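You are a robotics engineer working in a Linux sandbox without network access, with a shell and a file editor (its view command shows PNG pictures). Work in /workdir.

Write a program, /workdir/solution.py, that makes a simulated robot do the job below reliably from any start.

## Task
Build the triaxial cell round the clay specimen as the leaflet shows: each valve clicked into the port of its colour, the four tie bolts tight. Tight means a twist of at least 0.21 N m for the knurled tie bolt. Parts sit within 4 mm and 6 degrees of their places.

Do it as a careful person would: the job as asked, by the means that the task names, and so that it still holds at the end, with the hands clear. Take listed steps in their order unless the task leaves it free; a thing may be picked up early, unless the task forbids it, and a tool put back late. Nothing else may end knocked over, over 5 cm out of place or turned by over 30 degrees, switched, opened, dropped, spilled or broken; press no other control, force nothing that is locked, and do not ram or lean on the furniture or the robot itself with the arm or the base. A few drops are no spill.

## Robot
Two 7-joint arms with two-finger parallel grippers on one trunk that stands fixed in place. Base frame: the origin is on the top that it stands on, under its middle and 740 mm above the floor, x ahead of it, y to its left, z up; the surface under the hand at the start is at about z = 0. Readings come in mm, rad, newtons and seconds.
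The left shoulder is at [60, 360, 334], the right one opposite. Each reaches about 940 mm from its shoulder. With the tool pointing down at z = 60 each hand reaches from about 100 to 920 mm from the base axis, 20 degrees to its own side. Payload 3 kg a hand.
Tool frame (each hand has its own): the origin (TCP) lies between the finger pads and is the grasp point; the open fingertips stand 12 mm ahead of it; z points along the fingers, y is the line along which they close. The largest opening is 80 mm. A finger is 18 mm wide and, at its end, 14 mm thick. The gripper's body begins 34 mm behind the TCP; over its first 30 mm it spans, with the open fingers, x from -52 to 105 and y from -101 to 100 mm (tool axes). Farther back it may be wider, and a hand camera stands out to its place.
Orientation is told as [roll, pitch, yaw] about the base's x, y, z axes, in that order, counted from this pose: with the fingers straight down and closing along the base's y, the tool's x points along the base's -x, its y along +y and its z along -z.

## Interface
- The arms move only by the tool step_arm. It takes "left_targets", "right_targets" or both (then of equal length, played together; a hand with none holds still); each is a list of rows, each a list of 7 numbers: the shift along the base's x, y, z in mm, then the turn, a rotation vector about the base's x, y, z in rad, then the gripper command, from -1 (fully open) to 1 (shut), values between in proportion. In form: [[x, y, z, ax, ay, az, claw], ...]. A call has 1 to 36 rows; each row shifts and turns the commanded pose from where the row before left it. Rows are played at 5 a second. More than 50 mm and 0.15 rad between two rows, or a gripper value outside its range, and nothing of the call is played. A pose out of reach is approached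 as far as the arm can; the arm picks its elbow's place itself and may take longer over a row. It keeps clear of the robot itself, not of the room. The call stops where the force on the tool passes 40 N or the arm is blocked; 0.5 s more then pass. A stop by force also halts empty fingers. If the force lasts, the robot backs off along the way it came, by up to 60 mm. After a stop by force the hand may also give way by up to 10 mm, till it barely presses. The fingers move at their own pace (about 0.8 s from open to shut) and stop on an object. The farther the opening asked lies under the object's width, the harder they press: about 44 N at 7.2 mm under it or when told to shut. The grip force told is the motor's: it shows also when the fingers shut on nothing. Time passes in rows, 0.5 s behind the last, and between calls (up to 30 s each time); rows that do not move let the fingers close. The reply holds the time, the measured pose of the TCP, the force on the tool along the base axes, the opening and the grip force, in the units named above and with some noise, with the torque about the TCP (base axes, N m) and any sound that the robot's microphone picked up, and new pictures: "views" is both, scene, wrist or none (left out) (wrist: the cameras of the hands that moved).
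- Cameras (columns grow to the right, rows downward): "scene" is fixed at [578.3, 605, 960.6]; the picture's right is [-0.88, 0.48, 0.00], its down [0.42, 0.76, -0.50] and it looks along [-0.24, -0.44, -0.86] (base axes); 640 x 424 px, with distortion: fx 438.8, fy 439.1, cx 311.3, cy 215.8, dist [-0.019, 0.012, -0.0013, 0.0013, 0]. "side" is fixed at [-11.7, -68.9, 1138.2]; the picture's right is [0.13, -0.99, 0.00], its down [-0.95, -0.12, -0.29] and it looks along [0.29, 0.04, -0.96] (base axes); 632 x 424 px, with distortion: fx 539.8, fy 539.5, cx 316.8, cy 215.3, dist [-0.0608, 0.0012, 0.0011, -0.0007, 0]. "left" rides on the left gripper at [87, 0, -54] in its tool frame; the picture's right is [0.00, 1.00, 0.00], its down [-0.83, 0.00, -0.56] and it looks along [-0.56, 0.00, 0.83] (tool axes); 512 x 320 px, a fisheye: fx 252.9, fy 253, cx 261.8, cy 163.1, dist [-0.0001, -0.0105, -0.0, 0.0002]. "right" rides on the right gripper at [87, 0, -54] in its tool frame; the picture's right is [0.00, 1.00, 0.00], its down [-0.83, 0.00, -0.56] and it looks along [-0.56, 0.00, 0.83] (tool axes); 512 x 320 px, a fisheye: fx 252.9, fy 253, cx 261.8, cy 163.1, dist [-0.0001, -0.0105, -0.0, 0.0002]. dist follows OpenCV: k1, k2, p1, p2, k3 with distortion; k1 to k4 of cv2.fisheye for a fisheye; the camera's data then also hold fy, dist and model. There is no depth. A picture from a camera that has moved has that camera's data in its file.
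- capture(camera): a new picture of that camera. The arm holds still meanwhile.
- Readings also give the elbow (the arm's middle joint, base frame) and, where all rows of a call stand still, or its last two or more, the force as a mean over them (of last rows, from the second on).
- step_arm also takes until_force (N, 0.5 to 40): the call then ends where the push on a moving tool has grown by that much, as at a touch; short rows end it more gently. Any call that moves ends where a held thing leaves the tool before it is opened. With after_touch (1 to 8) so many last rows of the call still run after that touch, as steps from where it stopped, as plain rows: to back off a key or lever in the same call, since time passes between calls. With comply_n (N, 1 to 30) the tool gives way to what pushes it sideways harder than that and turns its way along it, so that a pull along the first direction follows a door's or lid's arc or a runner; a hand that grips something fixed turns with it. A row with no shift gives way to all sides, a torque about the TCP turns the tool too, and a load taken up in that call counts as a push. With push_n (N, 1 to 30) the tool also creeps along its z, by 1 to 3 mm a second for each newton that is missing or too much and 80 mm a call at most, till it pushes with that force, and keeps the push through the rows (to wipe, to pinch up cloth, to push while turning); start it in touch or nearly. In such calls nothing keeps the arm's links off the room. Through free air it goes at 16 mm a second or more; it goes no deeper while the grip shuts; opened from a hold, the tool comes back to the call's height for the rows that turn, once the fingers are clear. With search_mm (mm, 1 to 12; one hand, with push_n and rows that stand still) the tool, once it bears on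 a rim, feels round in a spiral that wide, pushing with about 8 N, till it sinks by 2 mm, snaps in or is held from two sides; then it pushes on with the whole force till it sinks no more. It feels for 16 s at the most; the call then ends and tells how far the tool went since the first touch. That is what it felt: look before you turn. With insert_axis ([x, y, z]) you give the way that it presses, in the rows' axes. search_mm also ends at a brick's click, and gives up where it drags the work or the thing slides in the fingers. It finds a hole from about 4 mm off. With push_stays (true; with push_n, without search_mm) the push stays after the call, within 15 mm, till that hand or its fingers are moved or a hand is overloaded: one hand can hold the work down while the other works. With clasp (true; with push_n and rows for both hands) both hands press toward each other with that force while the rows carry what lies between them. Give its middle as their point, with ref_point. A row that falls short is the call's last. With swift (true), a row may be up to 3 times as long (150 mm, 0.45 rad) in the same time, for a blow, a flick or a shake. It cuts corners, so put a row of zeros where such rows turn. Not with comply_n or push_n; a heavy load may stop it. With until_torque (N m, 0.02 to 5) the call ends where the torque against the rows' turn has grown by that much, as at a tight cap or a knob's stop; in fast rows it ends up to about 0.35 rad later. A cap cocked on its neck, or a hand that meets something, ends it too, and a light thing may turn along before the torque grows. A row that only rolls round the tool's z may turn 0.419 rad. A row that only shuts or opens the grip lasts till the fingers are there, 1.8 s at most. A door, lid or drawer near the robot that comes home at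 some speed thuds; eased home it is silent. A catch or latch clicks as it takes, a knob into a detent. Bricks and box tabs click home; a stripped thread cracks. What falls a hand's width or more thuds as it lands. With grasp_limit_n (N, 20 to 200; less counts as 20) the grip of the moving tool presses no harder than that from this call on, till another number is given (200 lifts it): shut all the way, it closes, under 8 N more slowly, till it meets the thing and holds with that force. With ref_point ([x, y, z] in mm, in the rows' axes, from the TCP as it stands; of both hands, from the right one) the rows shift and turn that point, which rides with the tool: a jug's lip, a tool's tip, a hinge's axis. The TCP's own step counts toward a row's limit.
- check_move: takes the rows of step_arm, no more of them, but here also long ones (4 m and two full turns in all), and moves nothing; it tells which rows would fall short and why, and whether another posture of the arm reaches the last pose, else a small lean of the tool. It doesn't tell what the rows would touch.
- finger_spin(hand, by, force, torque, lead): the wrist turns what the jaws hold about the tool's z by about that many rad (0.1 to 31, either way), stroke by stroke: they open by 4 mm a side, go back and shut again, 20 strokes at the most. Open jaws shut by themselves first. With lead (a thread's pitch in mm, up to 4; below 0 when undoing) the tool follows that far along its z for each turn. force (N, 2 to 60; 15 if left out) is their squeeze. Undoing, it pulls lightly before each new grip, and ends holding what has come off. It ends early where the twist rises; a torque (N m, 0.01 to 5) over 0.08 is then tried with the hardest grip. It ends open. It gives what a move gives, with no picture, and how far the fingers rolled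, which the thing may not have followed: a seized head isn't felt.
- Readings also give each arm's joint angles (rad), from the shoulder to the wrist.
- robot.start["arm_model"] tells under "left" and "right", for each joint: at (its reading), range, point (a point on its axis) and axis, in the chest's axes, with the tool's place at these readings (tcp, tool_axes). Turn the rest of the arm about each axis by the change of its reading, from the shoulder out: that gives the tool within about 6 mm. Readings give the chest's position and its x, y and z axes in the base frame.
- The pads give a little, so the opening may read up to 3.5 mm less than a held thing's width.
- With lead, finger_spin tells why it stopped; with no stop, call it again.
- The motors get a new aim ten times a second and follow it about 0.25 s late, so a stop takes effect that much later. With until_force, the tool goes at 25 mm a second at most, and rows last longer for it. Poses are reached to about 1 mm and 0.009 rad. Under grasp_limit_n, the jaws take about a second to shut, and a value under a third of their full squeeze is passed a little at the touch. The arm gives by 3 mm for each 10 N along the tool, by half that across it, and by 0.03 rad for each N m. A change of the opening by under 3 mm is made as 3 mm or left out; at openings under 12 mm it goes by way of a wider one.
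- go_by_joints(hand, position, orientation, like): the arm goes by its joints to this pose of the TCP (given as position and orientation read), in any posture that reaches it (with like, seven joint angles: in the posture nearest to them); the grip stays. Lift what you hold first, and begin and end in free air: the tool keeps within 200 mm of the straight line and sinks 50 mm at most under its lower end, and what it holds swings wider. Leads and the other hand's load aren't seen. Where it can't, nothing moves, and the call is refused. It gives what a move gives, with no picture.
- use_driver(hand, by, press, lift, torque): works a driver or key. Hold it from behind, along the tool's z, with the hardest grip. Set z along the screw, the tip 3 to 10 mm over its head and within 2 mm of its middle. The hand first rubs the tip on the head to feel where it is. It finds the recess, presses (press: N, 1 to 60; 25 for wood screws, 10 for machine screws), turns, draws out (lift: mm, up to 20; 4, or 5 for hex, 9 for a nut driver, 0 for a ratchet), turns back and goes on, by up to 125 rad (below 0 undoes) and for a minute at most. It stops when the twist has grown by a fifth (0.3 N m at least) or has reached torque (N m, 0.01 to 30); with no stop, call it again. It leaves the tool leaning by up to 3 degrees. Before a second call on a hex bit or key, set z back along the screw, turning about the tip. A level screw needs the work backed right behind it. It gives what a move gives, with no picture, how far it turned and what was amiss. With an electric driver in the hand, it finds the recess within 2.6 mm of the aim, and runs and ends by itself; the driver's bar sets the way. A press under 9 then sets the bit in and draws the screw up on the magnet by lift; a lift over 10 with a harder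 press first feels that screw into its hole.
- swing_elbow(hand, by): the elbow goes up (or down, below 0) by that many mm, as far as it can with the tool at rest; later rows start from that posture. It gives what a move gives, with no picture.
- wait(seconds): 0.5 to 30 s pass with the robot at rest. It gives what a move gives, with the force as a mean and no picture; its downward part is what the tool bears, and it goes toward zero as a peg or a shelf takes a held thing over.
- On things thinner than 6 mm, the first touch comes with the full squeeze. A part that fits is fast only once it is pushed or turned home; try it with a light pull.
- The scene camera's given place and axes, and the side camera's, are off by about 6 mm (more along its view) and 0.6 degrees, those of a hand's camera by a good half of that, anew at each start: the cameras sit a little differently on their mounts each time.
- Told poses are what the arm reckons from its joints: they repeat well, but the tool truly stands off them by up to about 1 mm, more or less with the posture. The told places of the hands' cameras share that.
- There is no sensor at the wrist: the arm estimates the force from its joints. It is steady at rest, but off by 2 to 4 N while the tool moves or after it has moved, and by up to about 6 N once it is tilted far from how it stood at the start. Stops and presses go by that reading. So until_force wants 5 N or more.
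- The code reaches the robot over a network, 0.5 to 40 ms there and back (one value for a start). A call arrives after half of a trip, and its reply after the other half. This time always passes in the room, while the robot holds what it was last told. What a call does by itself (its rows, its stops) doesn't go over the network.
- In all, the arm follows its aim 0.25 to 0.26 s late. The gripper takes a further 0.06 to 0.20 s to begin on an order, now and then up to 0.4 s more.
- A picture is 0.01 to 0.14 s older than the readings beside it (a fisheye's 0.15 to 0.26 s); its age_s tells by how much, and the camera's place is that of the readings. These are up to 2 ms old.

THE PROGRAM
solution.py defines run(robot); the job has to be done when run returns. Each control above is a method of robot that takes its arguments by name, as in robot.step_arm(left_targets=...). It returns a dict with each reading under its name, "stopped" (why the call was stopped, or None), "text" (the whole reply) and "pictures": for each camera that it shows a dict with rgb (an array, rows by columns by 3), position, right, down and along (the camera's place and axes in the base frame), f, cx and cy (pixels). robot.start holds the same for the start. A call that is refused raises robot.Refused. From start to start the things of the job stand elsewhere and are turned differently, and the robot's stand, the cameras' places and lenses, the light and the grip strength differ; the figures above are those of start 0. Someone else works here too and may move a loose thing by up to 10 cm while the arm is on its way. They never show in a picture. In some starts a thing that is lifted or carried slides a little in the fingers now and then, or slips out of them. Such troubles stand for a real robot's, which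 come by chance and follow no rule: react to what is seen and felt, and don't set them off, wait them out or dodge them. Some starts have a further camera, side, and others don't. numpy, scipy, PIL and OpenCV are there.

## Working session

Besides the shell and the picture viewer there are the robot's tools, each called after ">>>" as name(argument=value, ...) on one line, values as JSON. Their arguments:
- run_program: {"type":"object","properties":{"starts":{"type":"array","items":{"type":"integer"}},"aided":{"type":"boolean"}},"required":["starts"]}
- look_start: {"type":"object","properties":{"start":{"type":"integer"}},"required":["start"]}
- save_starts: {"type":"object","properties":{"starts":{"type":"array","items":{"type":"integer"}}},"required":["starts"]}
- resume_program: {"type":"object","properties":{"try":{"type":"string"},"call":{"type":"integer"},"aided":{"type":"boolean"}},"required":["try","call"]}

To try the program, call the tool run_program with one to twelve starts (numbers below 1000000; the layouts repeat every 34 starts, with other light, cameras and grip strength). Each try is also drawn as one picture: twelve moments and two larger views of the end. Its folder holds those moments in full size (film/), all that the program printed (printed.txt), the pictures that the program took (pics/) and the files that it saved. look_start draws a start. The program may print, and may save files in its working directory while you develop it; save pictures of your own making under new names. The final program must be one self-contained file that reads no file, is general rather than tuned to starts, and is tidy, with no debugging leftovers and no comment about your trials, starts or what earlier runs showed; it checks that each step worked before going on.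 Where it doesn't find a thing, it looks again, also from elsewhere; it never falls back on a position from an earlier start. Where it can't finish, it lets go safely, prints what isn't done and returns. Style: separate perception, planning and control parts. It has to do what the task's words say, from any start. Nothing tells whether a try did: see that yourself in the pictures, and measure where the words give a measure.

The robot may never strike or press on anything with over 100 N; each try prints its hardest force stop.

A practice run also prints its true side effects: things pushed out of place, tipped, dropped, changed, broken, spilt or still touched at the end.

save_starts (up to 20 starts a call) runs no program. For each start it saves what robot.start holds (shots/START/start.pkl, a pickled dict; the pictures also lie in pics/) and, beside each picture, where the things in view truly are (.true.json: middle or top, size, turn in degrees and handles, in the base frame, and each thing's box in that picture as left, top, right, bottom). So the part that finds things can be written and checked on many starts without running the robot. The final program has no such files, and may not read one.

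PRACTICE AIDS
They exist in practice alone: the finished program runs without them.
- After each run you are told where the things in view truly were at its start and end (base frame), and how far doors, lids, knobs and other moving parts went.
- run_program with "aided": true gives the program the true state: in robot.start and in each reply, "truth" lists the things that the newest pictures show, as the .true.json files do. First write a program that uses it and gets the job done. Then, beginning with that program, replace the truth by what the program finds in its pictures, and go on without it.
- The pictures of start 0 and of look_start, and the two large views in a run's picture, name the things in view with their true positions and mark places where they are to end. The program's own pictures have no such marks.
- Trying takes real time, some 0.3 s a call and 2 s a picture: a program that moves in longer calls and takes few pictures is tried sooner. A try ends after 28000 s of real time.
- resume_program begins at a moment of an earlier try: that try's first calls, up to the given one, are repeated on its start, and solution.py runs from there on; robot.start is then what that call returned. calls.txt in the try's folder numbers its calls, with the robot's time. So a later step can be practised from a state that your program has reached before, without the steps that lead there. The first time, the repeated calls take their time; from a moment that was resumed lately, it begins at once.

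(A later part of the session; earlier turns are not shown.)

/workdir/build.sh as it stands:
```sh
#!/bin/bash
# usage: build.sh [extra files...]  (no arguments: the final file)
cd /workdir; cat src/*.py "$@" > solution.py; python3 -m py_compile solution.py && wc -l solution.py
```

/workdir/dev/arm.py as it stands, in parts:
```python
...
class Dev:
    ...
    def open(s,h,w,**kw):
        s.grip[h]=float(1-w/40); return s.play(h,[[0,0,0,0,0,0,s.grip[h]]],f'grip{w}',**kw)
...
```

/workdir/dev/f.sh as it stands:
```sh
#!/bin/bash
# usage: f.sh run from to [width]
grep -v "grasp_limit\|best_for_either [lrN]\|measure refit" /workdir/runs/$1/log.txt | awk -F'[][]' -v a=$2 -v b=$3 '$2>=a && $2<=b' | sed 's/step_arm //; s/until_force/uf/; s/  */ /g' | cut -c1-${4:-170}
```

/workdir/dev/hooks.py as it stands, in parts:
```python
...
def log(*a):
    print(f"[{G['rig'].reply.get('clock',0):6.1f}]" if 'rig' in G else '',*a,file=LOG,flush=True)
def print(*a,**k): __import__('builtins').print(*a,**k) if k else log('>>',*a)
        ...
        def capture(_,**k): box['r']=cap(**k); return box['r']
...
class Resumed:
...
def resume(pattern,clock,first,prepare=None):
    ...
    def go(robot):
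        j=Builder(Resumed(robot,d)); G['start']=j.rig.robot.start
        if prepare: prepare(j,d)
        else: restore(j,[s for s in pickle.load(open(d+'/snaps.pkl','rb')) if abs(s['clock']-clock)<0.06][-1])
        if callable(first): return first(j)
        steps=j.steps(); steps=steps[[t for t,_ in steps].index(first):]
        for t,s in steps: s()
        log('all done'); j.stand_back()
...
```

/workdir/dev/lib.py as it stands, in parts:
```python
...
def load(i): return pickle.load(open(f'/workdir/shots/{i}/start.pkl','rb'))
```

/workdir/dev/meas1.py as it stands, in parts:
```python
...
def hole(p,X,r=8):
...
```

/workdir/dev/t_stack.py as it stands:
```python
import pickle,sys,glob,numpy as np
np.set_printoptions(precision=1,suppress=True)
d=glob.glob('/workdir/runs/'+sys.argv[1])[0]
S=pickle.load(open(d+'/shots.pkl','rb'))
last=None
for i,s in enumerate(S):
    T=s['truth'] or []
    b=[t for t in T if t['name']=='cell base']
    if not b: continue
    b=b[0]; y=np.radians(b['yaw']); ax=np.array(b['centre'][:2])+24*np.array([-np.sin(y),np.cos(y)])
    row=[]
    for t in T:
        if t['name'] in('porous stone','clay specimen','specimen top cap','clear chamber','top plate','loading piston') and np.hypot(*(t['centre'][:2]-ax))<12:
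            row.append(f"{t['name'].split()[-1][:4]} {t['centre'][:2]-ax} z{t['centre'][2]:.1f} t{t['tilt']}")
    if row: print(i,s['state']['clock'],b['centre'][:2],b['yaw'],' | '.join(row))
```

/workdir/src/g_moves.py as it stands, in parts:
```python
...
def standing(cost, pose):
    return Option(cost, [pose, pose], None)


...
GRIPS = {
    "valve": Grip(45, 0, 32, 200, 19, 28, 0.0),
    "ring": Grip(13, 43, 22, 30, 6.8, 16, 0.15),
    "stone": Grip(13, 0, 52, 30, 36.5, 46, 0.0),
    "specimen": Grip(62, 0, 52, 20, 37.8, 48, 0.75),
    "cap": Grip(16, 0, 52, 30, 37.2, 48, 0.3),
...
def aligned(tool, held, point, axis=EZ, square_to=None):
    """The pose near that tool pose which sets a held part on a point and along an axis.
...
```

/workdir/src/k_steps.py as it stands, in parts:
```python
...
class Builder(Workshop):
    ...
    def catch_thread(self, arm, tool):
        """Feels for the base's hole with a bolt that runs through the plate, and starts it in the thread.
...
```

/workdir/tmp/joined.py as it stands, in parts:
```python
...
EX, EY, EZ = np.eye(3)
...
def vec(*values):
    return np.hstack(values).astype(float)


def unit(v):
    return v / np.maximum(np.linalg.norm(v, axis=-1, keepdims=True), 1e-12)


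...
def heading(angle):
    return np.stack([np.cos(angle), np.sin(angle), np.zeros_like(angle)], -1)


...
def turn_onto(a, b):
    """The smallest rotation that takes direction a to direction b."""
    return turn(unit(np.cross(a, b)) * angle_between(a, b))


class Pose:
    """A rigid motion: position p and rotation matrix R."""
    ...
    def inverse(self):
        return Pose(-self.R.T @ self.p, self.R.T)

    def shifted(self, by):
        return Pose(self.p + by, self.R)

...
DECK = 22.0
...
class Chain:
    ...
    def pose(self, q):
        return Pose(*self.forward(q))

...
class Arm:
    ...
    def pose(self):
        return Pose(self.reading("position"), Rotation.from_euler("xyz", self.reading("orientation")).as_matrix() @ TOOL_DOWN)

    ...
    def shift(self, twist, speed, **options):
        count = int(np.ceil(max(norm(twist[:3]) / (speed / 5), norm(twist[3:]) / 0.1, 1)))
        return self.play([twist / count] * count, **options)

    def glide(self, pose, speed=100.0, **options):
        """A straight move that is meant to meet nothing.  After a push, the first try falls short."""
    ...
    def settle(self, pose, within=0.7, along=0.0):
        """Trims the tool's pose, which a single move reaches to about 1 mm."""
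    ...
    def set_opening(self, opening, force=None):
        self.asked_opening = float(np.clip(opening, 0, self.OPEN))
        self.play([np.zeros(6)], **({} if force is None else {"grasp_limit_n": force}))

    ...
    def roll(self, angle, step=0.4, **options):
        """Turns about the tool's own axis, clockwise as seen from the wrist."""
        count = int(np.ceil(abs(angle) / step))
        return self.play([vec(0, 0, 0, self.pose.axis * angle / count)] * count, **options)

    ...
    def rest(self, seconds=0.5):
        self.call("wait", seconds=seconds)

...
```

>>> resume_program(try="046_start24", call=783, aided=true)

```text
start 24: the program ran to its end; ended at 1544 s after 554 calls; force stops 2, the hardest at 40 N; side effects: wj bolt1 is still touched; picture: runs/047_start24/film.png
truly, at the start (base frame, mm): cell base middle [267.0, 140.0, 22.0], turned 97.0 degrees; porous stone middle [233.0, 386.0, 20.0], turned -71.0 degrees; porous stone middle [255.0, 319.0, 20.0], turned -71.0 degrees; clay specimen middle [433.0, 1.0, 38.0], turned -29.0 degrees; specimen top cap middle [377.0, 289.0, 11.0], turned 118.0 degrees; seal ring middle [202.0, 476.0, 20.0], turned -71.0 degrees; clear chamber middle [412.0, 615.0, 70.0], turned -45.0 degrees; top plate middle [460.0, 135.0, 23.0], turned 95.0 degrees; loading piston middle [215.0, -231.0, 64.0], turned -98.0 degrees; piston anvil middle [307.0, -140.0, 11.0], turned 55.0 degrees; red valve middle [483.0, -91.0, 9.0], turned 23.0 degrees; blue valve middle [494.0, -172.0, 9.0], turned 78.0 degrees; green valve middle [350.0, -84.0, 9.0], turned -50.0 degrees; yellow valve middle [147.0, -31.0, 9.0], turned 159.0 degrees; knurled tie bolt middle [264.0, -238.0, 102.0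], turned -98.0 degrees; knurled tie bolt middle [314.0, -245.0, 102.0], turned -98.0 degrees
truly, at the end (base frame, mm): cell base middle [268.0, 138.0, 22.0], turned 97.0 degrees; clay specimen middle [244.0, 135.0, 88.0], turned -30.0 degrees; seal ring middle [245.0, 136.0, 25.0], turned -128.0 degrees; clear chamber middle [245.0, 135.0, 97.0], turned -87.0 degrees; top plate middle [244.0, 136.0, 184.0], turned 97.0 degrees; loading piston middle [215.0, -231.0, 64.0], turned -98.0 degrees; piston anvil middle [307.0, -140.0, 11.0], turned 55.0 degrees; red valve middle [343.0, 90.0, 35.0], turned 169.0 degrees; blue valve middle [338.0, 128.0, 35.0], turned 103.0 degrees; green valve middle [333.0, 165.0, 35.0], turned 164.0 degrees; yellow valve middle [329.0, 203.0, 35.0], turned 149.0 degrees; knurled tie bolt middle [264.0, -238.0, 102.0], turned -98.0 degrees; knurled tie bolt middle [281.0, 184.0, 125.0], turned 15.0 degrees; knurled tie bolt middle [293.0, 97.0, 114.0], turned -123.0 degrees; knurled tie bolt middle [195.0, 174.0, 114.0], turned 36.0 degrees; parts board middle [226.0, 407.0, 9.0], turned -71.0 degrees
```

```bash
cd /workdir; grep -E "EXP|UP|start " runs/047_start24/log.txt | sed 's/ EXP//; s/  */ /g' | cut -c1-100 | head -12; echo ...; grep -E "EXP|UP" runs/047_start24/log.txt | grep -E "LIMIT|UP|\[-?[2-9],|,-?[2-9]\]" | sed 's/ EXP//; s/  */ /g' | cut -c1-120; echo; grep "EXP dab" runs/047_start24/log.txt | awk '{print}' | sed 's/.*EXP //; s/\] w.*//; s/  */ /g; s/dab//' | tr '\n' ';' | cut -c1-1700; grep "limit at" runs/047_start24/log.txt | cut -c1-160
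```

```text
[1094.6] start [280.65 184.28 27.7 ] {'base': array([266, 139]), 'spec': array([242, 135])}
[1096.7] dab0 T [-1.2 0.6 19. ] w27.3 [-4.4 0.5 1.7] base[1,-1] spec[1,0]
[1099.9] thread True [-1.8 2.2 18.8] w27.2 [-5.5 2.9 -9.4] 
[1104.0] undone [-1.2 1.4 23.8] w27.0 [ 0.5 0.1 -2.2] 
[1104.9] up [-1.3 1.6 27.6] w27.0 [ 1.1 0.8 -2.7] 
[1111.3] dab1 T [-1.5 0.1 22.5] w27.0 [0.4 0.7 0.9] 
[1112.5] up [-1.6 0.9 27.4] w27.0 [ 0.8 0. -1.7] 
[1115.5] dab2 LIMIT [ 0.8 0.2 22.3] w27.0 [1. 0.4 2.5] 
[1116.7] up [-0.1 1.2 26.4] w27.0 [ 1.1 1.4 -1.6] 
[1119.9] dab3 T [ 1.2 -0.2 22.4] w27.0 [0.9 0.8 0.7] 
[1121.0] up [ 0.6 0.4 27.3] w27.0 [ 1.3 0.9 -2.9] 
[1125.7] dab4 T [-1.2 -0.3 22.1] w27.0 [0.6 1.3 0.1] 
...
[1115.5] dab2 LIMIT [ 0.8 0.2 22.3] w27.0 [1. 0.4 2.5] 

0 T [-1.2 0.6 19. ;1 T [-1.5 0.1 22.5;2 LIMIT [ 0.8 0.2 22.3;3 T [ 1.2 -0.2 22.4;4 T [-1.2 -0.3 22.1;5 T [-1.5 1.3 22.2;6 T [ 0. 0.2 22.1;7 T [-1. -0.2 22.3;8 T [ 0.4 -1.2 22.3;9 T [ 0.3 -0.1 22.3;10 T [-0.9 0.3 22.1;11 T [ 1.3 0.2 21.4;12 T [-0.6 -0. 22. ;13 T [ 0.6 0.7 22.2;14 T [-0.1 -2.1 22.1;15 T [-0.2 0.6 22.1;16 T [ 0.3 -0.6 22.2;17 T [-0.3 1.6 22.1;18 T [ 0.9 -2.1 22. ;19 T [ 1. -0.8 22.2;20 T [-0.3 -0.7 21.9;21 T [ 0.5 0.1 22.2;22 T [ 1.3 -0.7 22. ;23 T [ 0.1 0.9 22. ;24 T [-1.7 -0.7 21.9;25 T [-0.3 -0.5 22. ;26 T [-0.3 0.4 22.1;27 T [ 0.8 -1.7 22. ;28 T [-0.4 -1.4 21.8;29 T [-0.2 1.7 22. ;30 T [ 1. -1.1 22. ;31 T [-2.5 1. 21.9;32 T [-0.7 -0.1 21.9;33 T [ 0.2 -0.8 22. ;34 T [-0.8 0.7 21.9;35 T [-0. 0.3 21.7;36 T [ 1.3 -1.3 21.8;37 T [-0.2 0. 21.7;38 T [-0.8 0.1 21.6;39 T [ 0.3 0.9 21.7;40 T [ 2.1 -1. 21.9;41 T [ 2.3 -1.2 21.8;42 T [-0. 1.7 21.9;43 T [-0.2 2.5 21.7;44 T [ 0.7 2. 18.9;45 T [ 0.7 1.1 17.6;46 T [-0.5 0.5 17.9;47 T [ 0.1 1. 16.9;48 T [ 1.1 0.5 17.2;49 T [-0.6 0.7 17.3;50 T [-0.8 0.4 17.4;51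 T [-0.8 -0.7 17. ;52 - [-1.8 1.2 17.1;53 - [-2.2 -1.4 17.1;54 - [-0.3 1.4 18.7;55 - [ 0.5 1.7 17.6;56 T [-0.7 2.5 17.6;57 - [-0.1 0.9 17.7;58 T [-0.8 -0.6 16.5;59 - [ 1.7 1.3 19.4;60 T [-1. 1.5 19.4;61 T [-1.2 0.2 19.7;62 T [ 1.5 -1.4 19.7;63 T [-1.1 0.6 19.7;64 T [-1.3 1. 19.7;65 T [ 0.2 -1.2 19.7;66 T [-0.6 1.3 19.6;67 T [-0.6 -0.4 19.6;68 T [ 0.1 -2. 19.8;69 T [-1.4 -2.5 20. ;
[1115.5]     step_arm {'until_force': 6} L p=[281.4, 183.5, 206.6] F=[1.0, 0.4, 2.5] Tz=-0.15 w=27.0 g=41.6 @ 6 (left hand): the force on the tool passed its li
[1470.8]     step_arm {} L p=[282.0, 184.2, 201.0] F=[2.2, -0.2, -5.5] Tz=0.06 w=27.4 g=42.0 @ 4 (left hand): the force on the tool passed its limit at 40 N (th
```

```bash
cd /workdir; grep real runs/047_start24/log.txt; cat > solution.py <<'E'
def run(robot):
    for cam in ('left','scene','right'):
        r=robot.capture(camera=cam)
        print(cam,[(t['name'],t['centre'],t['tilt']) for t in r['truth'] if t['name'] in('specimen top cap','cell base','clay specimen','top plate','porous stone')])
E
```

```text
[1543.5] real 913 cpu 3
```

>>> resume_program(try="046_start24", call=784, aided=true)

```text
start 24: the program ran to its end; ended at 1097 s after 3 calls; force stops 0; side effects: wj bolt1 is still touched; picture: runs/048_start24/film.png
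truly, at the start (base frame, mm): cell base middle [267.0, 140.0, 22.0], turned 97.0 degrees; porous stone middle [233.0, 386.0, 20.0], turned -71.0 degrees; porous stone middle [255.0, 319.0, 20.0], turned -71.0 degrees; clay specimen middle [433.0, 1.0, 38.0], turned -29.0 degrees; specimen top cap middle [377.0, 289.0, 11.0], turned 118.0 degrees; seal ring middle [202.0, 476.0, 20.0], turned -71.0 degrees; clear chamber middle [412.0, 615.0, 70.0], turned -45.0 degrees; top plate middle [460.0, 135.0, 23.0], turned 95.0 degrees; loading piston middle [215.0, -231.0, 64.0], turned -98.0 degrees; piston anvil middle [307.0, -140.0, 11.0], turned 55.0 degrees; red valve middle [483.0, -91.0, 9.0], turned 23.0 degrees; blue valve middle [494.0, -172.0, 9.0], turned 78.0 degrees; green valve middle [350.0, -84.0, 9.0], turned -50.0 degrees; yellow valve middle [147.0, -31.0, 9.0], turned 159.0 degrees; knurled tie bolt middle [264.0, -238.0, 102.0], turned -98.0 degrees; knurled tie bolt middle [314.0, -245.0, 102.0], turned -98.0 degrees
truly, at the end (base frame, mm): cell base middle [267.0, 138.0, 22.0], turned 97.0 degrees; clay specimen middle [242.0, 135.0, 88.0], turned -31.0 degrees; seal ring middle [243.0, 135.0, 25.0], turned -128.0 degrees; clear chamber middle [244.0, 135.0, 97.0], turned -87.0 degrees; top plate middle [243.0, 135.0, 184.0], turned 98.0 degrees; loading piston middle [215.0, -231.0, 64.0], turned -98.0 degrees; piston anvil middle [307.0, -140.0, 11.0], turned 55.0 degrees; red valve middle [341.0, 90.0, 35.0], turned 169.0 degrees; blue valve middle [337.0, 128.0, 35.0], turned 103.0 degrees; green valve middle [332.0, 166.0, 35.0], turned 164.0 degrees; yellow valve middle [327.0, 203.0, 35.0], turned 149.0 degrees; knurled tie bolt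 middle [264.0, -238.0, 102.0], turned -98.0 degrees; knurled tie bolt middle [281.0, 184.0, 115.0], turned 15.0 degrees; knurled tie bolt middle [292.0, 97.0, 114.0], turned -122.0 degrees; knurled tie bolt middle [194.0, 173.0, 114.0], turned 37.0 degrees; parts board middle [226.0, 407.0, 9.0], turned -71.0 degrees
left [('cell base', [267.0, 138.0, 22.0], 0), ('clay specimen', [242.0, 135.0, 88.0], 0), ('top plate', [243.0, 135.0, 184.0], 0)]
scene [('cell base', [267.0, 138.0, 22.0], 0), ('clay specimen', [242.0, 135.0, 88.0], 0), ('top plate', [243.0, 135.0, 184.0], 0)]
right [('cell base', [267.0, 138.0, 22.0], 0), ('clay specimen', [242.0, 135.0, 88.0], 0), ('top plate', [243.0, 135.0, 184.0], 0)]
```

```bash
cd /workdir; cat runs/048*/printed.txt
```

```text
left [('cell base', [267.0, 138.0, 22.0], 0), ('clay specimen', [242.0, 135.0, 88.0], 0), ('top plate', [243.0, 135.0, 184.0], 0)]
scene [('cell base', [267.0, 138.0, 22.0], 0), ('clay specimen', [242.0, 135.0, 88.0], 0), ('top plate', [243.0, 135.0, 184.0], 0)]
right [('cell base', [267.0, 138.0, 22.0], 0), ('clay specimen', [242.0, 135.0, 88.0], 0), ('top plate', [243.0, 135.0, 184.0], 0)]
```

>>> resume_program(try="046_start24", call=786, aided=true)

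```text
start 24: the program ran to its end; ended at 1099 s after 3 calls; force stops 0; side effects: wj bolt1 is still touched; picture: runs/049_start24/film.png
truly, at the start (base frame, mm): cell base middle [267.0, 140.0, 22.0], turned 97.0 degrees; porous stone middle [233.0, 386.0, 20.0], turned -71.0 degrees; porous stone middle [255.0, 319.0, 20.0], turned -71.0 degrees; clay specimen middle [433.0, 1.0, 38.0], turned -29.0 degrees; specimen top cap middle [377.0, 289.0, 11.0], turned 118.0 degrees; seal ring middle [202.0, 476.0, 20.0], turned -71.0 degrees; clear chamber middle [412.0, 615.0, 70.0], turned -45.0 degrees; top plate middle [460.0, 135.0, 23.0], turned 95.0 degrees; loading piston middle [215.0, -231.0, 64.0], turned -98.0 degrees; piston anvil middle [307.0, -140.0, 11.0], turned 55.0 degrees; red valve middle [483.0, -91.0, 9.0], turned 23.0 degrees; blue valve middle [494.0, -172.0, 9.0], turned 78.0 degrees; green valve middle [350.0, -84.0, 9.0], turned -50.0 degrees; yellow valve middle [147.0, -31.0, 9.0], turned 159.0 degrees; knurled tie bolt middle [264.0, -238.0, 102.0], turned -98.0 degrees; knurled tie bolt middle [314.0, -245.0, 102.0], turned -98.0 degrees
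truly, at the end (base frame, mm): cell base middle [267.0, 138.0, 22.0], turned 97.0 degrees; clay specimen middle [242.0, 135.0, 88.0], turned -31.0 degrees; seal ring middle [243.0, 135.0, 25.0], turned -128.0 degrees; clear chamber middle [244.0, 135.0, 97.0], turned -87.0 degrees; top plate middle [243.0, 135.0, 184.0], turned 98.0 degrees; loading piston middle [215.0, -231.0, 64.0], turned -98.0 degrees; piston anvil middle [307.0, -140.0, 11.0], turned 55.0 degrees; red valve middle [341.0, 90.0, 35.0], turned 169.0 degrees; blue valve middle [337.0, 128.0, 35.0], turned 103.0 degrees; green valve middle [332.0, 166.0, 35.0], turned 164.0 degrees; yellow valve middle [327.0, 203.0, 35.0], turned 149.0 degrees; knurled tie bolt middle [264.0, -238.0, 102.0], turned -98.0 degrees; knurled tie bolt middle [281.0, 184.0, 114.0], turned -54.0 degrees; knurled tie bolt middle [292.0, 97.0, 114.0], turned -122.0 degrees; knurled tie bolt middle [194.0, 173.0, 114.0], turned 37.0 degrees; parts board middle [226.0, 407.0, 9.0], turned -71.0 degrees
left [('cell base', [267.0, 138.0, 22.0], 0), ('clay specimen', [242.0, 135.0, 88.0], 0), ('top plate', [243.0, 135.0, 184.0], 0)]
scene [('cell base', [267.0, 138.0, 22.0], 0), ('clay specimen', [242.0, 135.0, 88.0], 0), ('top plate', [243.0, 135.0, 184.0], 0)]
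right [('cell base', [267.0, 138.0, 22.0], 0), ('clay specimen', [242.0, 135.0, 88.0], 0), ('top plate', [243.0, 135.0, 184.0], 0)]
```

>>> resume_program(try="046_start24", call=787, aided=true)

```text
start 24: the program ran to its end; ended at 1100 s after 3 calls; force stops 0; side effects: wj bolt1 is still touched; picture: runs/050_start24/film.png
truly, at the start (base frame, mm): cell base middle [267.0, 140.0, 22.0], turned 97.0 degrees; porous stone middle [233.0, 386.0, 20.0], turned -71.0 degrees; porous stone middle [255.0, 319.0, 20.0], turned -71.0 degrees; clay specimen middle [433.0, 1.0, 38.0], turned -29.0 degrees; specimen top cap middle [377.0, 289.0, 11.0], turned 118.0 degrees; seal ring middle [202.0, 476.0, 20.0], turned -71.0 degrees; clear chamber middle [412.0, 615.0, 70.0], turned -45.0 degrees; top plate middle [460.0, 135.0, 23.0], turned 95.0 degrees; loading piston middle [215.0, -231.0, 64.0], turned -98.0 degrees; piston anvil middle [307.0, -140.0, 11.0], turned 55.0 degrees; red valve middle [483.0, -91.0, 9.0], turned 23.0 degrees; blue valve middle [494.0, -172.0, 9.0], turned 78.0 degrees; green valve middle [350.0, -84.0, 9.0], turned -50.0 degrees; yellow valve middle [147.0, -31.0, 9.0], turned 159.0 degrees; knurled tie bolt middle [264.0, -238.0, 102.0], turned -98.0 degrees; knurled tie bolt middle [314.0, -245.0, 102.0], turned -98.0 degrees
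truly, at the end (base frame, mm): cell base middle [267.0, 138.0, 22.0], turned 97.0 degrees; clay specimen middle [242.0, 135.0, 88.0], turned -31.0 degrees; seal ring middle [243.0, 135.0, 25.0], turned -128.0 degrees; clear chamber middle [244.0, 135.0, 97.0], turned -87.0 degrees; top plate middle [243.0, 135.0, 184.0], turned 98.0 degrees; loading piston middle [215.0, -231.0, 64.0], turned -98.0 degrees; piston anvil middle [307.0, -140.0, 11.0], turned 55.0 degrees; red valve middle [341.0, 90.0, 35.0], turned 169.0 degrees; blue valve middle [337.0, 128.0, 35.0], turned 103.0 degrees; green valve middle [332.0, 166.0, 35.0], turned 164.0 degrees; yellow valve middle [327.0, 203.0, 35.0], turned 149.0 degrees; knurled tie bolt middle [264.0, -238.0, 102.0], turned -98.0 degrees; knurled tie bolt middle [281.0, 184.0, 115.0], turned -54.0 degrees; knurled tie bolt middle [292.0, 97.0, 114.0], turned -122.0 degrees; knurled tie bolt middle [194.0, 173.0, 114.0], turned 37.0 degrees; parts board middle [226.0, 407.0, 9.0], turned -71.0 degrees
left [('cell base', [267.0, 138.0, 22.0], 0), ('clay specimen', [242.0, 135.0, 88.0], 0), ('top plate', [243.0, 135.0, 184.0], 0)]
scene [('cell base', [267.0, 138.0, 22.0], 0), ('clay specimen', [242.0, 135.0, 88.0], 0), ('top plate', [243.0, 135.0, 184.0], 0)]
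right [('cell base', [267.0, 138.0, 22.0], 0), ('clay specimen', [242.0, 135.0, 88.0], 0), ('top plate', [243.0, 135.0, 184.0], 0)]
```

>>> resume_program(try="046_start24", call=788, aided=true)

```text
start 24: the program ran to its end; ended at 1101 s after 3 calls; force stops 0; side effects: none; picture: runs/051_start24/film.png
truly, at the start (base frame, mm): cell base middle [267.0, 140.0, 22.0], turned 97.0 degrees; porous stone middle [233.0, 386.0, 20.0], turned -71.0 degrees; porous stone middle [255.0, 319.0, 20.0], turned -71.0 degrees; clay specimen middle [433.0, 1.0, 38.0], turned -29.0 degrees; specimen top cap middle [377.0, 289.0, 11.0], turned 118.0 degrees; seal ring middle [202.0, 476.0, 20.0], turned -71.0 degrees; clear chamber middle [412.0, 615.0, 70.0], turned -45.0 degrees; top plate middle [460.0, 135.0, 23.0], turned 95.0 degrees; loading piston middle [215.0, -231.0, 64.0], turned -98.0 degrees; piston anvil middle [307.0, -140.0, 11.0], turned 55.0 degrees; red valve middle [483.0, -91.0, 9.0], turned 23.0 degrees; blue valve middle [494.0, -172.0, 9.0], turned 78.0 degrees; green valve middle [350.0, -84.0, 9.0], turned -50.0 degrees; yellow valve middle [147.0, -31.0, 9.0], turned 159.0 degrees; knurled tie bolt middle [264.0, -238.0, 102.0], turned -98.0 degrees; knurled tie bolt middle [314.0, -245.0, 102.0], turned -98.0 degrees
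truly, at the end (base frame, mm): cell base middle [267.0, 138.0, 22.0], turned 97.0 degrees; clay specimen middle [242.0, 135.0, 88.0], turned -31.0 degrees; seal ring middle [243.0, 135.0, 25.0], turned -128.0 degrees; clear chamber middle [244.0, 135.0, 97.0], turned -87.0 degrees; top plate middle [243.0, 135.0, 184.0], turned 98.0 degrees; loading piston middle [215.0, -231.0, 64.0], turned -98.0 degrees; piston anvil middle [307.0, -140.0, 11.0], turned 55.0 degrees; red valve middle [341.0, 90.0, 35.0], turned 169.0 degrees; blue valve middle [337.0, 128.0, 35.0], turned 103.0 degrees; green valve middle [332.0, 166.0, 35.0], turned 164.0 degrees; yellow valve middle [327.0, 203.0, 35.0], turned 149.0 degrees; knurled tie bolt middle [264.0, -238.0, 102.0], turned -98.0 degrees; knurled tie bolt middle [281.0, 184.0, 114.0], turned -54.0 degrees; knurled tie bolt middle [292.0, 97.0, 114.0], turned -122.0 degrees; knurled tie bolt middle [194.0, 173.0, 114.0], turned 37.0 degrees; parts board middle [226.0, 407.0, 9.0], turned -71.0 degrees
left [('cell base', [267.0, 138.0, 22.0], 0), ('clay specimen', [242.0, 135.0, 88.0], 0), ('top plate', [243.0, 135.0, 184.0], 0)]
scene [('cell base', [267.0, 138.0, 22.0], 0), ('clay specimen', [242.0, 135.0, 88.0], 0), ('top plate', [243.0, 135.0, 184.0], 0)]
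right [('cell base', [267.0, 138.0, 22.0], 0), ('clay specimen', [242.0, 135.0, 88.0], 0), ('top plate', [243.0, 135.0, 184.0], 0)]
```

```bash
cd /workdir; sed -n 789,802p runs/046_start24/calls.txt
```

```text
789 1103.3 s step_arm
790 1104.0 s step_arm
791 1107.1 s step_arm
792 1109.1 s go_by_joints
793 1111.2 s go_by_joints
794 1112.2 s wait
795 1112.2 s capture
796 1113.6 s step_arm
797 1115.3 s step_arm
798 1116.0 s step_arm
799 1117.1 s step_arm
800 1118.6 s step_arm
801 1121.7 s go_by_joints
802 1123.7 s go_by_joints
```

>>> resume_program(try="046_start24", call=790, aided=true)

```text
start 24: the program ran to its end; ended at 1103 s after 3 calls; force stops 0; side effects: none; picture: runs/052_start24/film.png
truly, at the start (base frame, mm): cell base middle [267.0, 140.0, 22.0], turned 97.0 degrees; porous stone middle [233.0, 386.0, 20.0], turned -71.0 degrees; porous stone middle [255.0, 319.0, 20.0], turned -71.0 degrees; clay specimen middle [433.0, 1.0, 38.0], turned -29.0 degrees; specimen top cap middle [377.0, 289.0, 11.0], turned 118.0 degrees; seal ring middle [202.0, 476.0, 20.0], turned -71.0 degrees; clear chamber middle [412.0, 615.0, 70.0], turned -45.0 degrees; top plate middle [460.0, 135.0, 23.0], turned 95.0 degrees; loading piston middle [215.0, -231.0, 64.0], turned -98.0 degrees; piston anvil middle [307.0, -140.0, 11.0], turned 55.0 degrees; red valve middle [483.0, -91.0, 9.0], turned 23.0 degrees; blue valve middle [494.0, -172.0, 9.0], turned 78.0 degrees; green valve middle [350.0, -84.0, 9.0], turned -50.0 degrees; yellow valve middle [147.0, -31.0, 9.0], turned 159.0 degrees; knurled tie bolt middle [264.0, -238.0, 102.0], turned -98.0 degrees; knurled tie bolt middle [314.0, -245.0, 102.0], turned -98.0 degrees
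truly, at the end (base frame, mm): cell base middle [267.0, 138.0, 22.0], turned 97.0 degrees; clay specimen middle [242.0, 135.0, 88.0], turned -31.0 degrees; seal ring middle [243.0, 135.0, 25.0], turned -128.0 degrees; clear chamber middle [244.0, 135.0, 97.0], turned -87.0 degrees; top plate middle [243.0, 135.0, 184.0], turned 98.0 degrees; loading piston middle [215.0, -231.0, 64.0], turned -98.0 degrees; piston anvil middle [307.0, -140.0, 11.0], turned 55.0 degrees; red valve middle [341.0, 90.0, 35.0], turned 169.0 degrees; blue valve middle [337.0, 128.0, 35.0], turned 103.0 degrees; green valve middle [332.0, 166.0, 35.0], turned 164.0 degrees; yellow valve middle [327.0, 203.0, 35.0], turned 149.0 degrees; knurled tie bolt middle [264.0, -238.0, 102.0], turned -98.0 degrees; knurled tie bolt middle [281.0, 184.0, 114.0], turned -54.0 degrees; knurled tie bolt middle [292.0, 97.0, 114.0], turned -122.0 degrees; knurled tie bolt middle [194.0, 173.0, 114.0], turned 37.0 degrees; parts board middle [226.0, 407.0, 9.0], turned -71.0 degrees
left [('cell base', [267.0, 138.0, 22.0], 0), ('clay specimen', [242.0, 135.0, 88.0], 0), ('top plate', [243.0, 135.0, 184.0], 0)]
scene [('cell base', [267.0, 138.0, 22.0], 0), ('clay specimen', [242.0, 135.0, 88.0], 0), ('top plate', [243.0, 135.0, 184.0], 0)]
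right [('cell base', [267.0, 138.0, 22.0], 0), ('clay specimen', [242.0, 135.0, 88.0], 0), ('top plate', [243.0, 135.0, 184.0], 0)]
```

>>> resume_program(try="046_start24", call=794, aided=true)

```text
start 24: the program ran to its end; ended at 1112 s after 3 calls; force stops 0; side effects: none; picture: runs/053_start24/film.png
truly, at the start (base frame, mm): cell base middle [267.0, 140.0, 22.0], turned 97.0 degrees; porous stone middle [233.0, 386.0, 20.0], turned -71.0 degrees; porous stone middle [255.0, 319.0, 20.0], turned -71.0 degrees; clay specimen middle [433.0, 1.0, 38.0], turned -29.0 degrees; specimen top cap middle [377.0, 289.0, 11.0], turned 118.0 degrees; seal ring middle [202.0, 476.0, 20.0], turned -71.0 degrees; clear chamber middle [412.0, 615.0, 70.0], turned -45.0 degrees; top plate middle [460.0, 135.0, 23.0], turned 95.0 degrees; loading piston middle [215.0, -231.0, 64.0], turned -98.0 degrees; piston anvil middle [307.0, -140.0, 11.0], turned 55.0 degrees; red valve middle [483.0, -91.0, 9.0], turned 23.0 degrees; blue valve middle [494.0, -172.0, 9.0], turned 78.0 degrees; green valve middle [350.0, -84.0, 9.0], turned -50.0 degrees; yellow valve middle [147.0, -31.0, 9.0], turned 159.0 degrees; knurled tie bolt middle [264.0, -238.0, 102.0], turned -98.0 degrees; knurled tie bolt middle [314.0, -245.0, 102.0], turned -98.0 degrees
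truly, at the end (base frame, mm): cell base middle [267.0, 138.0, 22.0], turned 97.0 degrees; clay specimen middle [242.0, 135.0, 88.0], turned -31.0 degrees; seal ring middle [243.0, 135.0, 25.0], turned -128.0 degrees; clear chamber middle [244.0, 135.0, 97.0], turned -87.0 degrees; top plate middle [243.0, 135.0, 184.0], turned 98.0 degrees; loading piston middle [215.0, -231.0, 64.0], turned -98.0 degrees; piston anvil middle [307.0, -140.0, 11.0], turned 55.0 degrees; red valve middle [341.0, 90.0, 35.0], turned 169.0 degrees; blue valve middle [337.0, 128.0, 35.0], turned 103.0 degrees; green valve middle [332.0, 166.0, 35.0], turned 164.0 degrees; yellow valve middle [327.0, 203.0, 35.0], turned 149.0 degrees; knurled tie bolt middle [264.0, -238.0, 102.0], turned -98.0 degrees; knurled tie bolt middle [281.0, 184.0, 114.0], turned -54.0 degrees; knurled tie bolt middle [292.0, 97.0, 114.0], turned -122.0 degrees; knurled tie bolt middle [194.0, 173.0, 114.0], turned 37.0 degrees; bolt stand middle [314.0, -245.0, 25.0], turned -98.0 degrees
left [('cell base', [267.0, 138.0, 22.0], 0), ('clay specimen', [242.0, 135.0, 88.0], 0), ('top plate', [243.0, 135.0, 184.0], 0)]
scene [('cell base', [267.0, 138.0, 22.0], 0), ('clay specimen', [242.0, 135.0, 88.0], 0), ('top plate', [243.0, 135.0, 184.0], 0)]
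right [('cell base', [267.0, 138.0, 22.0], 0), ('clay specimen', [242.0, 135.0, 88.0], 0), ('top plate', [243.0, 135.0, 184.0], 0)]
```

```bash
cd /workdir; dev/f.sh 036_start24 815 872 140 | grep "{'\|is_held\|==" | sed "s/ Tz=[^ ]*//; s/ (left hand)//; s/ (right hand)//"| tail -16; echo; dev/f.sh 038_start7 940 996 140 | grep "{'\|is_held\|==" | sed "s/ Tz=[^ ]*//; s/ (left hand)//; s/ (right hand)//" | tail -16; cd dev; python3 t_stack.py 036_start24 | awk '$2>800 && $2<900' | sed 's/ t0//g' | cut -c1-200
```

```text
[ 817.8] {'uf': 9} L p=[363.6, -252.9, 189.4] F=[0.1, -0.5, 0.5] w=43.6 g=0.0 
[ 832.5] {'uf': 7} L p=[285.4, 103.8, 362.6] F=[0.9, 0.6, 2.2] w=27.7 g=42.4 @ 12: touch
[ 837.1] {'uf': 6.0} L p=[294.3, 97.3, 353.0] F=[1.1, 1.0, -1.2] w=27.7 g=42.0 
[ 839.6] {'uf': 10} L p=[293.0, 97.2, 307.1] F=[0.7, 0.3, -0.7] w=27.7 g=41.8 
[ 842.1] {'uf': 10} L p=[293.0, 98.2, 259.9] F=[0.0, 0.8, -0.6] w=27.7 g=41.8 
[ 844.6] {'uf': 10} L p=[292.9, 97.9, 214.4] F=[0.6, 0.9, -0.2] w=27.7 g=42.0 
[ 847.2] {'uf': 7} L p=[292.5, 98.9, 205.6] F=[0.1, 1.6, 0.9] w=27.7 g=41.7 @ 7: touch
[ 851.0] {'uf': 6.0} L p=[292.4, 99.0, 203.1] F=[4.7, -1.9, -5.4] w=27.9 g=41.7 @ 5: touch
[ 855.1] {'uf': 6.0} L p=[292.3, 98.7, 202.9] F=[1.3, 0.9, -2.3] w=27.9 g=41.9 @ 3: touch
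[ 855.1] is_held_down True
[ 857.4] == insert_bolt bolt 2

[ 940.9] {'uf': 9} L p=[352.4, -272.7, 189.9] F=[-2.3, -0.9, -1.7] w=40.7 g=0.0 
[ 955.5] {'uf': 7} L p=[387.4, 193.3, 363.4] F=[-1.0, -0.2, -0.4] w=27.1 g=44.3 @ 11: touch
[ 960.1] {'uf': 6.0} L p=[377.3, 200.3, 354.0] F=[0.3, -0.7, -2.5] w=27.1 g=44.2 
[ 962.6] {'uf': 10} L p=[377.2, 199.7, 307.6] F=[-2.0, -2.1, -3.0] w=27.1 g=44.3 
[ 965.1] {'uf': 10} L p=[377.5, 199.9, 259.5] F=[1.2, -1.3, -1.6] w=27.1 g=44.3 
[ 967.7] {'uf': 10} L p=[376.8, 199.3, 215.1] F=[-0.9, -1.5, -2.1] w=27.1 g=44.1 
[ 970.5] {'uf': 7} L p=[377.1, 199.2, 206.6] F=[-1.1, -0.8, -0.7] w=27.1 g=44.6 @ 8: touch
[ 975.9] {'uf': 6.0} L p=[378.3, 197.7, 204.1] F=[0.4, -3.8, -4.8] w=26.7 g=44.0 @ 5: touch
[ 979.0] {'uf': 6.0} L p=[378.2, 197.9, 203.9] F=[1.1, -5.2, -4.6] w=26.7 g=45.0 @ 2: touch
[ 979.0] is_held_down True
[ 981.6] == insert_bolt bolt 2
83 807.0 [267.0, 140.0] 97.0 ston [-1.2 -1.1] z47.0 | ston [-0.2 -0.1] z130.0 | spec [-0.2 -0.1] z88.0 | cap [-1.2  0.9] z143.0 | cham [-0.2 -0.1] z97.0 | plat [-0.2 -0.1] z184.0
84 814.0 [267.0, 140.0] 97.0 ston [-1.2 -1.1] z47.0 | ston [-0.2 -0.1] z130.0 | spec [-0.2 -0.1] z88.0 | cap [-1.2  0.9] z143.0 | cham [-0.2 -0.1] z97.0 | plat [-0.2 -0.1] z184.0
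85 825.1 [267.0, 140.0] 97.0 ston [-1.2 -1.1] z47.0 | ston [-0.2 -0.1] z130.0 | spec [-0.2 -0.1] z88.0 | cap [-1.2  0.9] z143.0 | cham [-0.2 -0.1] z97.0 | plat [-0.2 -0.1] z184.0
86 828.6 [267.0, 140.0] 97.0 ston [-1.2 -1.1] z47.0 | ston [-0.2 -0.1] z130.0 | spec [-0.2 -0.1] z88.0 | cap [-1.2  0.9] z143.0 | cham [-0.2 -0.1] z97.0 | plat [-0.2 -0.1] z184.0
87 869.6 [267.0, 140.0] 97.0 ston [-1.2 -1.1] z47.0 | ston [-1.2 -1.1] z130.0 | spec [-0.2 -1.1] z88.0 | cap [ 0.8 -2.1] z143.0 | cham [-0.2 -1.1] z97.0 | plat [-0.2 -1.1] z184.0
88 882.4 [267.0, 140.0] 97.0 ston [-1.2 -1.1] z47.0 | ston [-1.2 -1.1] z130.0 | spec [-0.2 -1.1] z88.0 | cap [ 0.8 -2.1] z143.0 | cham [-0.2 -1.1] z97.0 | plat [-0.2 -1.1] z184.0
89 887.2 [267.0, 140.0] 97.0 ston [-1.2 -1.1] z47.0 | ston [-1.2 -1.1] z130.0 | spec [-0.2 -1.1] z88.0 | cap [ 0.8 -2.1] z143.0 | cham [-0.2 -1.1] z97.0 | plat [-0.2 -1.1] z184.0
```

```bash
cd /workdir; cat > tmp/r.py <<'E'
def T(arm):
    out={}
    for t in arm.robot.capture(camera=arm.hand).get('truth') or []:
        if t['name'] in('specimen top cap','cell base','clay specimen','top plate'): out[t['name'].split()[-1][:4]]=[int(v) for v in t['centre']]
    return out
def _go(j):
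    arm=j.arms[0]; arm.grip=GRIPS['bolt']; arm.asked_opening=0.0
    arm.set_opening(38); arm.glide(arm.pose.shifted(0.1*EZ)); home=arm.pose
    def peek(tag):
        arm.glide(home.shifted(60*EZ)); arm.glide(home.shifted(vec(110,-20,110))); log('EXP',tag,T(arm)); arm.glide(home.shifted(60*EZ)); arm.glide(home,40); arm.settle(home)
    peek('before')
    arm.set_opening(0,200)
    for k in range(9):
        arm.shift(vec(0,0,1,0,0,0),5); arm.rest(); log('EXP pull',k+1,(arm.pose.p-home.p).round(1),arm.force)
    log('EXP',T(arm)); arm.shift(vec(0,0,-9,0,0,0),5); arm.set_opening(38)
    peek('after slow')
    for pull in(3.3,4.5):
      for rep in range(3):
        for k in range(5):
            arm.settle(home.shifted(0.7*heading(k*1.3+rep))); arm.set_opening(0); arm.shift(vec(0,0,pull,0,0,0),10); f=arm.force; arm.set_opening(38); arm.glide(home,40)
        peek(f'pull {pull} {f}')
resume('046_start24',980.6,_go)
E
./build.sh dev/hooks.py tmp/x.py tmp/r.py
```

```text
2880 solution.py
```

>>> resume_program(try="046_start24", call=786, aided=true)

```text
start 24: the program ran to its end; ended at 1335 s after 236 calls; force stops 0; side effects: none; picture: runs/054_start24/film.png
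truly, at the start (base frame, mm): cell base middle [267.0, 140.0, 22.0], turned 97.0 degrees; porous stone middle [233.0, 386.0, 20.0], turned -71.0 degrees; porous stone middle [255.0, 319.0, 20.0], turned -71.0 degrees; clay specimen middle [433.0, 1.0, 38.0], turned -29.0 degrees; specimen top cap middle [377.0, 289.0, 11.0], turned 118.0 degrees; seal ring middle [202.0, 476.0, 20.0], turned -71.0 degrees; clear chamber middle [412.0, 615.0, 70.0], turned -45.0 degrees; top plate middle [460.0, 135.0, 23.0], turned 95.0 degrees; loading piston middle [215.0, -231.0, 64.0], turned -98.0 degrees; piston anvil middle [307.0, -140.0, 11.0], turned 55.0 degrees; red valve middle [483.0, -91.0, 9.0], turned 23.0 degrees; blue valve middle [494.0, -172.0, 9.0], turned 78.0 degrees; green valve middle [350.0, -84.0, 9.0], turned -50.0 degrees; yellow valve middle [147.0, -31.0, 9.0], turned 159.0 degrees; knurled tie bolt middle [264.0, -238.0, 102.0], turned -98.0 degrees; knurled tie bolt middle [314.0, -245.0, 102.0], turned -98.0 degrees
truly, at the end (base frame, mm): cell base middle [267.0, 138.0, 22.0], turned 97.0 degrees; clay specimen middle [242.0, 135.0, 88.0], turned -30.0 degrees; seal ring middle [243.0, 135.0, 25.0], turned -128.0 degrees; clear chamber middle [243.0, 135.0, 97.0], turned -87.0 degrees; top plate middle [243.0, 135.0, 184.0], turned 98.0 degrees; loading piston middle [215.0, -231.0, 64.0], turned -98.0 degrees; piston anvil middle [307.0, -140.0, 11.0], turned 55.0 degrees; red valve middle [341.0, 90.0, 35.0], turned 169.0 degrees; blue valve middle [336.0, 128.0, 35.0], turned 103.0 degrees; green valve middle [332.0, 166.0, 35.0], turned 164.0 degrees; yellow valve middle [327.0, 203.0, 35.0], turned 150.0 degrees; knurled tie bolt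 middle [264.0, -238.0, 102.0], turned -98.0 degrees; knurled tie bolt middle [281.0, 184.0, 114.0], turned -54.0 degrees; knurled tie bolt middle [292.0, 97.0, 114.0], turned -122.0 degrees; knurled tie bolt middle [194.0, 173.0, 114.0], turned 37.0 degrees; parts board middle [226.0, 407.0, 9.0], turned -71.0 degrees
```

```bash
cd /workdir; grep -E "EXP|Trouble|Error" runs/054_start24/log.txt | sed 's/  */ /g' | cut -c1-170
```

```text
[1104.8] EXP before {'base': [267, 138, 22], 'spec': [242, 135, 88], 'plat': [243, 135, 184]}
[1113.6] EXP pull 1 [0.7 1.5 0. ] [4.1 4.5 0.4]
[1115.3] EXP pull 2 [0.7 1.5 0. ] [ 5. 4.1 -2.6]
[1117.0] EXP pull 3 [0.7 1.5 0. ] [ 5.7 3.4 -5.6]
[1118.7] EXP pull 4 [0.7 1.5 0. ] [ 6.8 2.9 -8.7]
[1120.5] EXP pull 5 [0.7 1.5 0. ] [ 7.7 2.2 -11.5]
[1122.2] EXP pull 6 [0.6 1.5 0.1] [ 8.3 1.9 -14.6]
[1123.9] EXP pull 7 [0.6 1.5 0.1] [ 9.6 1.2 -17.8]
[1125.6] EXP pull 8 [0.4 1.6 0.1] [ 9.3 0.8 -20.5]
[1127.3] EXP pull 9 [0.4 1.6 0.1] [ 7. 1.3 -23.2]
[1127.3] EXP {'base': [267, 138, 22], 'spec': [242, 135, 88], 'plat': [243, 135, 184]}
[1134.4] EXP after slow {'base': [267, 138, 22], 'spec': [242, 135, 88], 'plat': [243, 135, 184]}
[1163.8] EXP pull 3.3 [ 2.1 5.6 -7. ] {'base': [267, 138, 22], 'spec': [242, 135, 88], 'plat': [243, 135, 184]}
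[1194.3] EXP pull 3.3 [ 0.7 3.4 -7.1] {'base': [267, 138, 22], 'spec': [242, 135, 88], 'plat': [243, 135, 184]}
[1226.3] EXP pull 3.3 [ 4.4 1.9 -8.4] {'base': [267, 138, 22], 'spec': [242, 135, 88], 'plat': [243, 135, 184]}
[1261.4] EXP pull 4.5 [ 7.7 3.8 -11.5] {'base': [267, 138, 22], 'spec': [242, 135, 88], 'plat': [243, 135, 184]}
[1297.0] EXP pull 4.5 [ 5.9 -0.9 -15.1] {'base': [267, 138, 22], 'spec': [242, 135, 88], 'plat': [243, 135, 184]}
[1328.9] EXP pull 4.5 [ 1.2 2.8 -10.4] {'base': [267, 138, 22], 'spec': [242, 135, 88], 'plat': [243, 135, 184]}
```

```bash
cd /workdir; cat > tmp/r.py <<'E'
def T(arm):
    out={}
    for t in arm.robot.capture(camera='right').get('truth') or []:
        if t['name'] in('specimen top cap','cell base','clay specimen'): out[t['name'].split()[-1][:4]]=np.array(t['centre'][:2],int)
    return out
def _go(j):
    arm=j.arms[0]; arm.load='bolt 3'; arm.grip=GRIPS['bolt']; arm.asked_opening=0.0; j.things.pop('bolt 3',None)
    S=pickle.load(open('/workdir/runs/046_start24/shots.pkl','rb')); l=S[18]['loads']['left']; arm.held=Pose(vec(0.43,0.09,184.31),l[2])
    R=j.arms[1]
    for yaw in(-1.57,1.57,0,3):
        j.go(R,[standing(0,Pose.tool([330,-200,270],yaw))]); last=T(arm); log('EXP view',last)
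        if 'cap' in last: break
    rng=np.random.default_rng(1); ref=dict(last)
    def chk(tag):
        now=T(arm); d=' '.join(f"{n}{(now[n]-last[n]).tolist()}" for n in now if n in last and (now[n]!=last[n]).any()); last.update(now)
        log('EXP',tag,f'z{arm.pose(arm.held.p)[2]:.1f} w{arm.opening}',arm.force,d.replace(', ',','))
    _l=j.lower
    def lower(*a,**k):
        r=_l(*a,**k); chk('dab'); return r
    j.lower=lower; _s=arm.starts_thread
    def st(a):
        r=_s(a); chk(f'thread{r}'); return r
    arm.starts_thread=st
    yaw0=arm.pose.yaw; hole=vec(281.0,184.4,DECK); above=vec(281.2,183.6,174)
    for k in range(45):
        tool=aligned(Pose.tool(hole,yaw0+rng.uniform(-0.7,0.3)),arm.held,hole,unit(above-hole))
        arm.glide(tool.shifted(7*EZ),20)
        try: j.catch_thread(arm,tool)
        except Trouble as t: log('EXP trouble',t); continue
        arm.shift(vec(0,0,-3,0,0,0),10)
        arm.set_opening(38); arm.glide(Pose.tool(vec(above[:2],203),arm.pose.yaw),20); arm.settle(Pose.tool(vec(above[:2],203),arm.pose.yaw),0.4); chk('open')
        arm.set_opening(0); arm.held=arm.pose.inverse()*Pose(vec(hole[:2],19.1),turn_onto(EZ,unit(above-hole)))
        z=arm.pose.p[2]; arm.shift(vec(0,0,1,0,0,0),10); arm.roll(-1.9,0.3); arm.shift(vec(0,0,4,0,0,0),10)
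        if arm.pose.p[2]<z+2: arm.roll(-0.8,0.3)
        chk(f'undone{k}')
        if arm.pose.p[2]<z+2: log('EXP stuck'); break
resume('046_start24',980.6,_go)
E
./build.sh dev/hooks.py tmp/x.py tmp/r.py
```

```text
2895 solution.py
```

>>> resume_program(try="046_start24", call=783, aided=true)

```text
start 24: the program ran to its end; ended at 1171 s after 67 calls; force stops 0; side effects: wj bolt1 is still touched; picture: runs/055_start24/film.png
truly, at the start (base frame, mm): cell base middle [267.0, 140.0, 22.0], turned 97.0 degrees; porous stone middle [233.0, 386.0, 20.0], turned -71.0 degrees; porous stone middle [255.0, 319.0, 20.0], turned -71.0 degrees; clay specimen middle [433.0, 1.0, 38.0], turned -29.0 degrees; specimen top cap middle [377.0, 289.0, 11.0], turned 118.0 degrees; seal ring middle [202.0, 476.0, 20.0], turned -71.0 degrees; clear chamber middle [412.0, 615.0, 70.0], turned -45.0 degrees; top plate middle [460.0, 135.0, 23.0], turned 95.0 degrees; loading piston middle [215.0, -231.0, 64.0], turned -98.0 degrees; piston anvil middle [307.0, -140.0, 11.0], turned 55.0 degrees; red valve middle [483.0, -91.0, 9.0], turned 23.0 degrees; blue valve middle [494.0, -172.0, 9.0], turned 78.0 degrees; green valve middle [350.0, -84.0, 9.0], turned -50.0 degrees; yellow valve middle [147.0, -31.0, 9.0], turned 159.0 degrees; knurled tie bolt middle [264.0, -238.0, 102.0], turned -98.0 degrees; knurled tie bolt middle [314.0, -245.0, 102.0], turned -98.0 degrees
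truly, at the end (base frame, mm): cell base middle [267.0, 139.0, 22.0], turned 97.0 degrees; porous stone middle [243.0, 134.0, 47.0], turned -12.0 degrees; porous stone middle [244.0, 135.0, 130.0], turned 74.0 degrees; clay specimen middle [243.0, 136.0, 88.0], turned -30.0 degrees; specimen top cap middle [243.0, 136.0, 143.0], turned 72.0 degrees; seal ring middle [244.0, 136.0, 25.0], turned -128.0 degrees; clear chamber middle [244.0, 136.0, 97.0], turned -87.0 degrees; top plate middle [243.0, 136.0, 184.0], turned 97.0 degrees; loading piston middle [215.0, -231.0, 64.0], turned -98.0 degrees; piston anvil middle [307.0, -140.0, 11.0], turned 55.0 degrees; red valve middle [342.0, 90.0, 35.0], turned 169.0 degrees; blue valve middle [337.0, 128.0, 35.0], turned 103.0 degrees; green valve middle [333.0, 166.0, 35.0], turned 164.0 degrees; yellow valve middle [328.0, 204.0, 35.0], turned 149.0 degrees; knurled tie bolt middle [264.0, -238.0, 102.0], turned -98.0 degrees; knurled tie bolt middle [282.0, 185.0, 115.0], turned 140.0 degrees
```

```bash
cd /workdir; L=runs/055_start24/log.txt; grep -E "EXP view|EXP trouble|stuck|Error" $L | cut -c1-150 | head; echo dabs $(grep -c "EXP dab" $L) captures $(grep -c threadTrue $L) false $(grep -c threadFalse $L) limits $(grep -c "limit at" $L); grep -E "EXP" $L | grep -E "(cap|spec)\[" | sed 's/  */ /g; s/EXP //' | cut -c1-110 | head -40
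```

```text
[1099.0] EXP view {'base': array([266, 139]), 'spec': array([242, 135])}
[1103.4] EXP view {'base': array([266, 139]), 'spec': array([242, 135]), 'cap': array([242, 135])}
[1126.3] EXP trouble the left hand does not get there
[1170.7] EXP stuck
dabs 4 captures 1 false 3 limits 0
[1141.0] threadFalse z24.7 w27.6 [ 0.9 0.2 -1.7] base[1,-1] cap[1,0]
[1170.7] undone1 z19.2 w27.9 [ -7.6 -11. -11.8] base[0,1] spec[1,1] cap[0,1]
```

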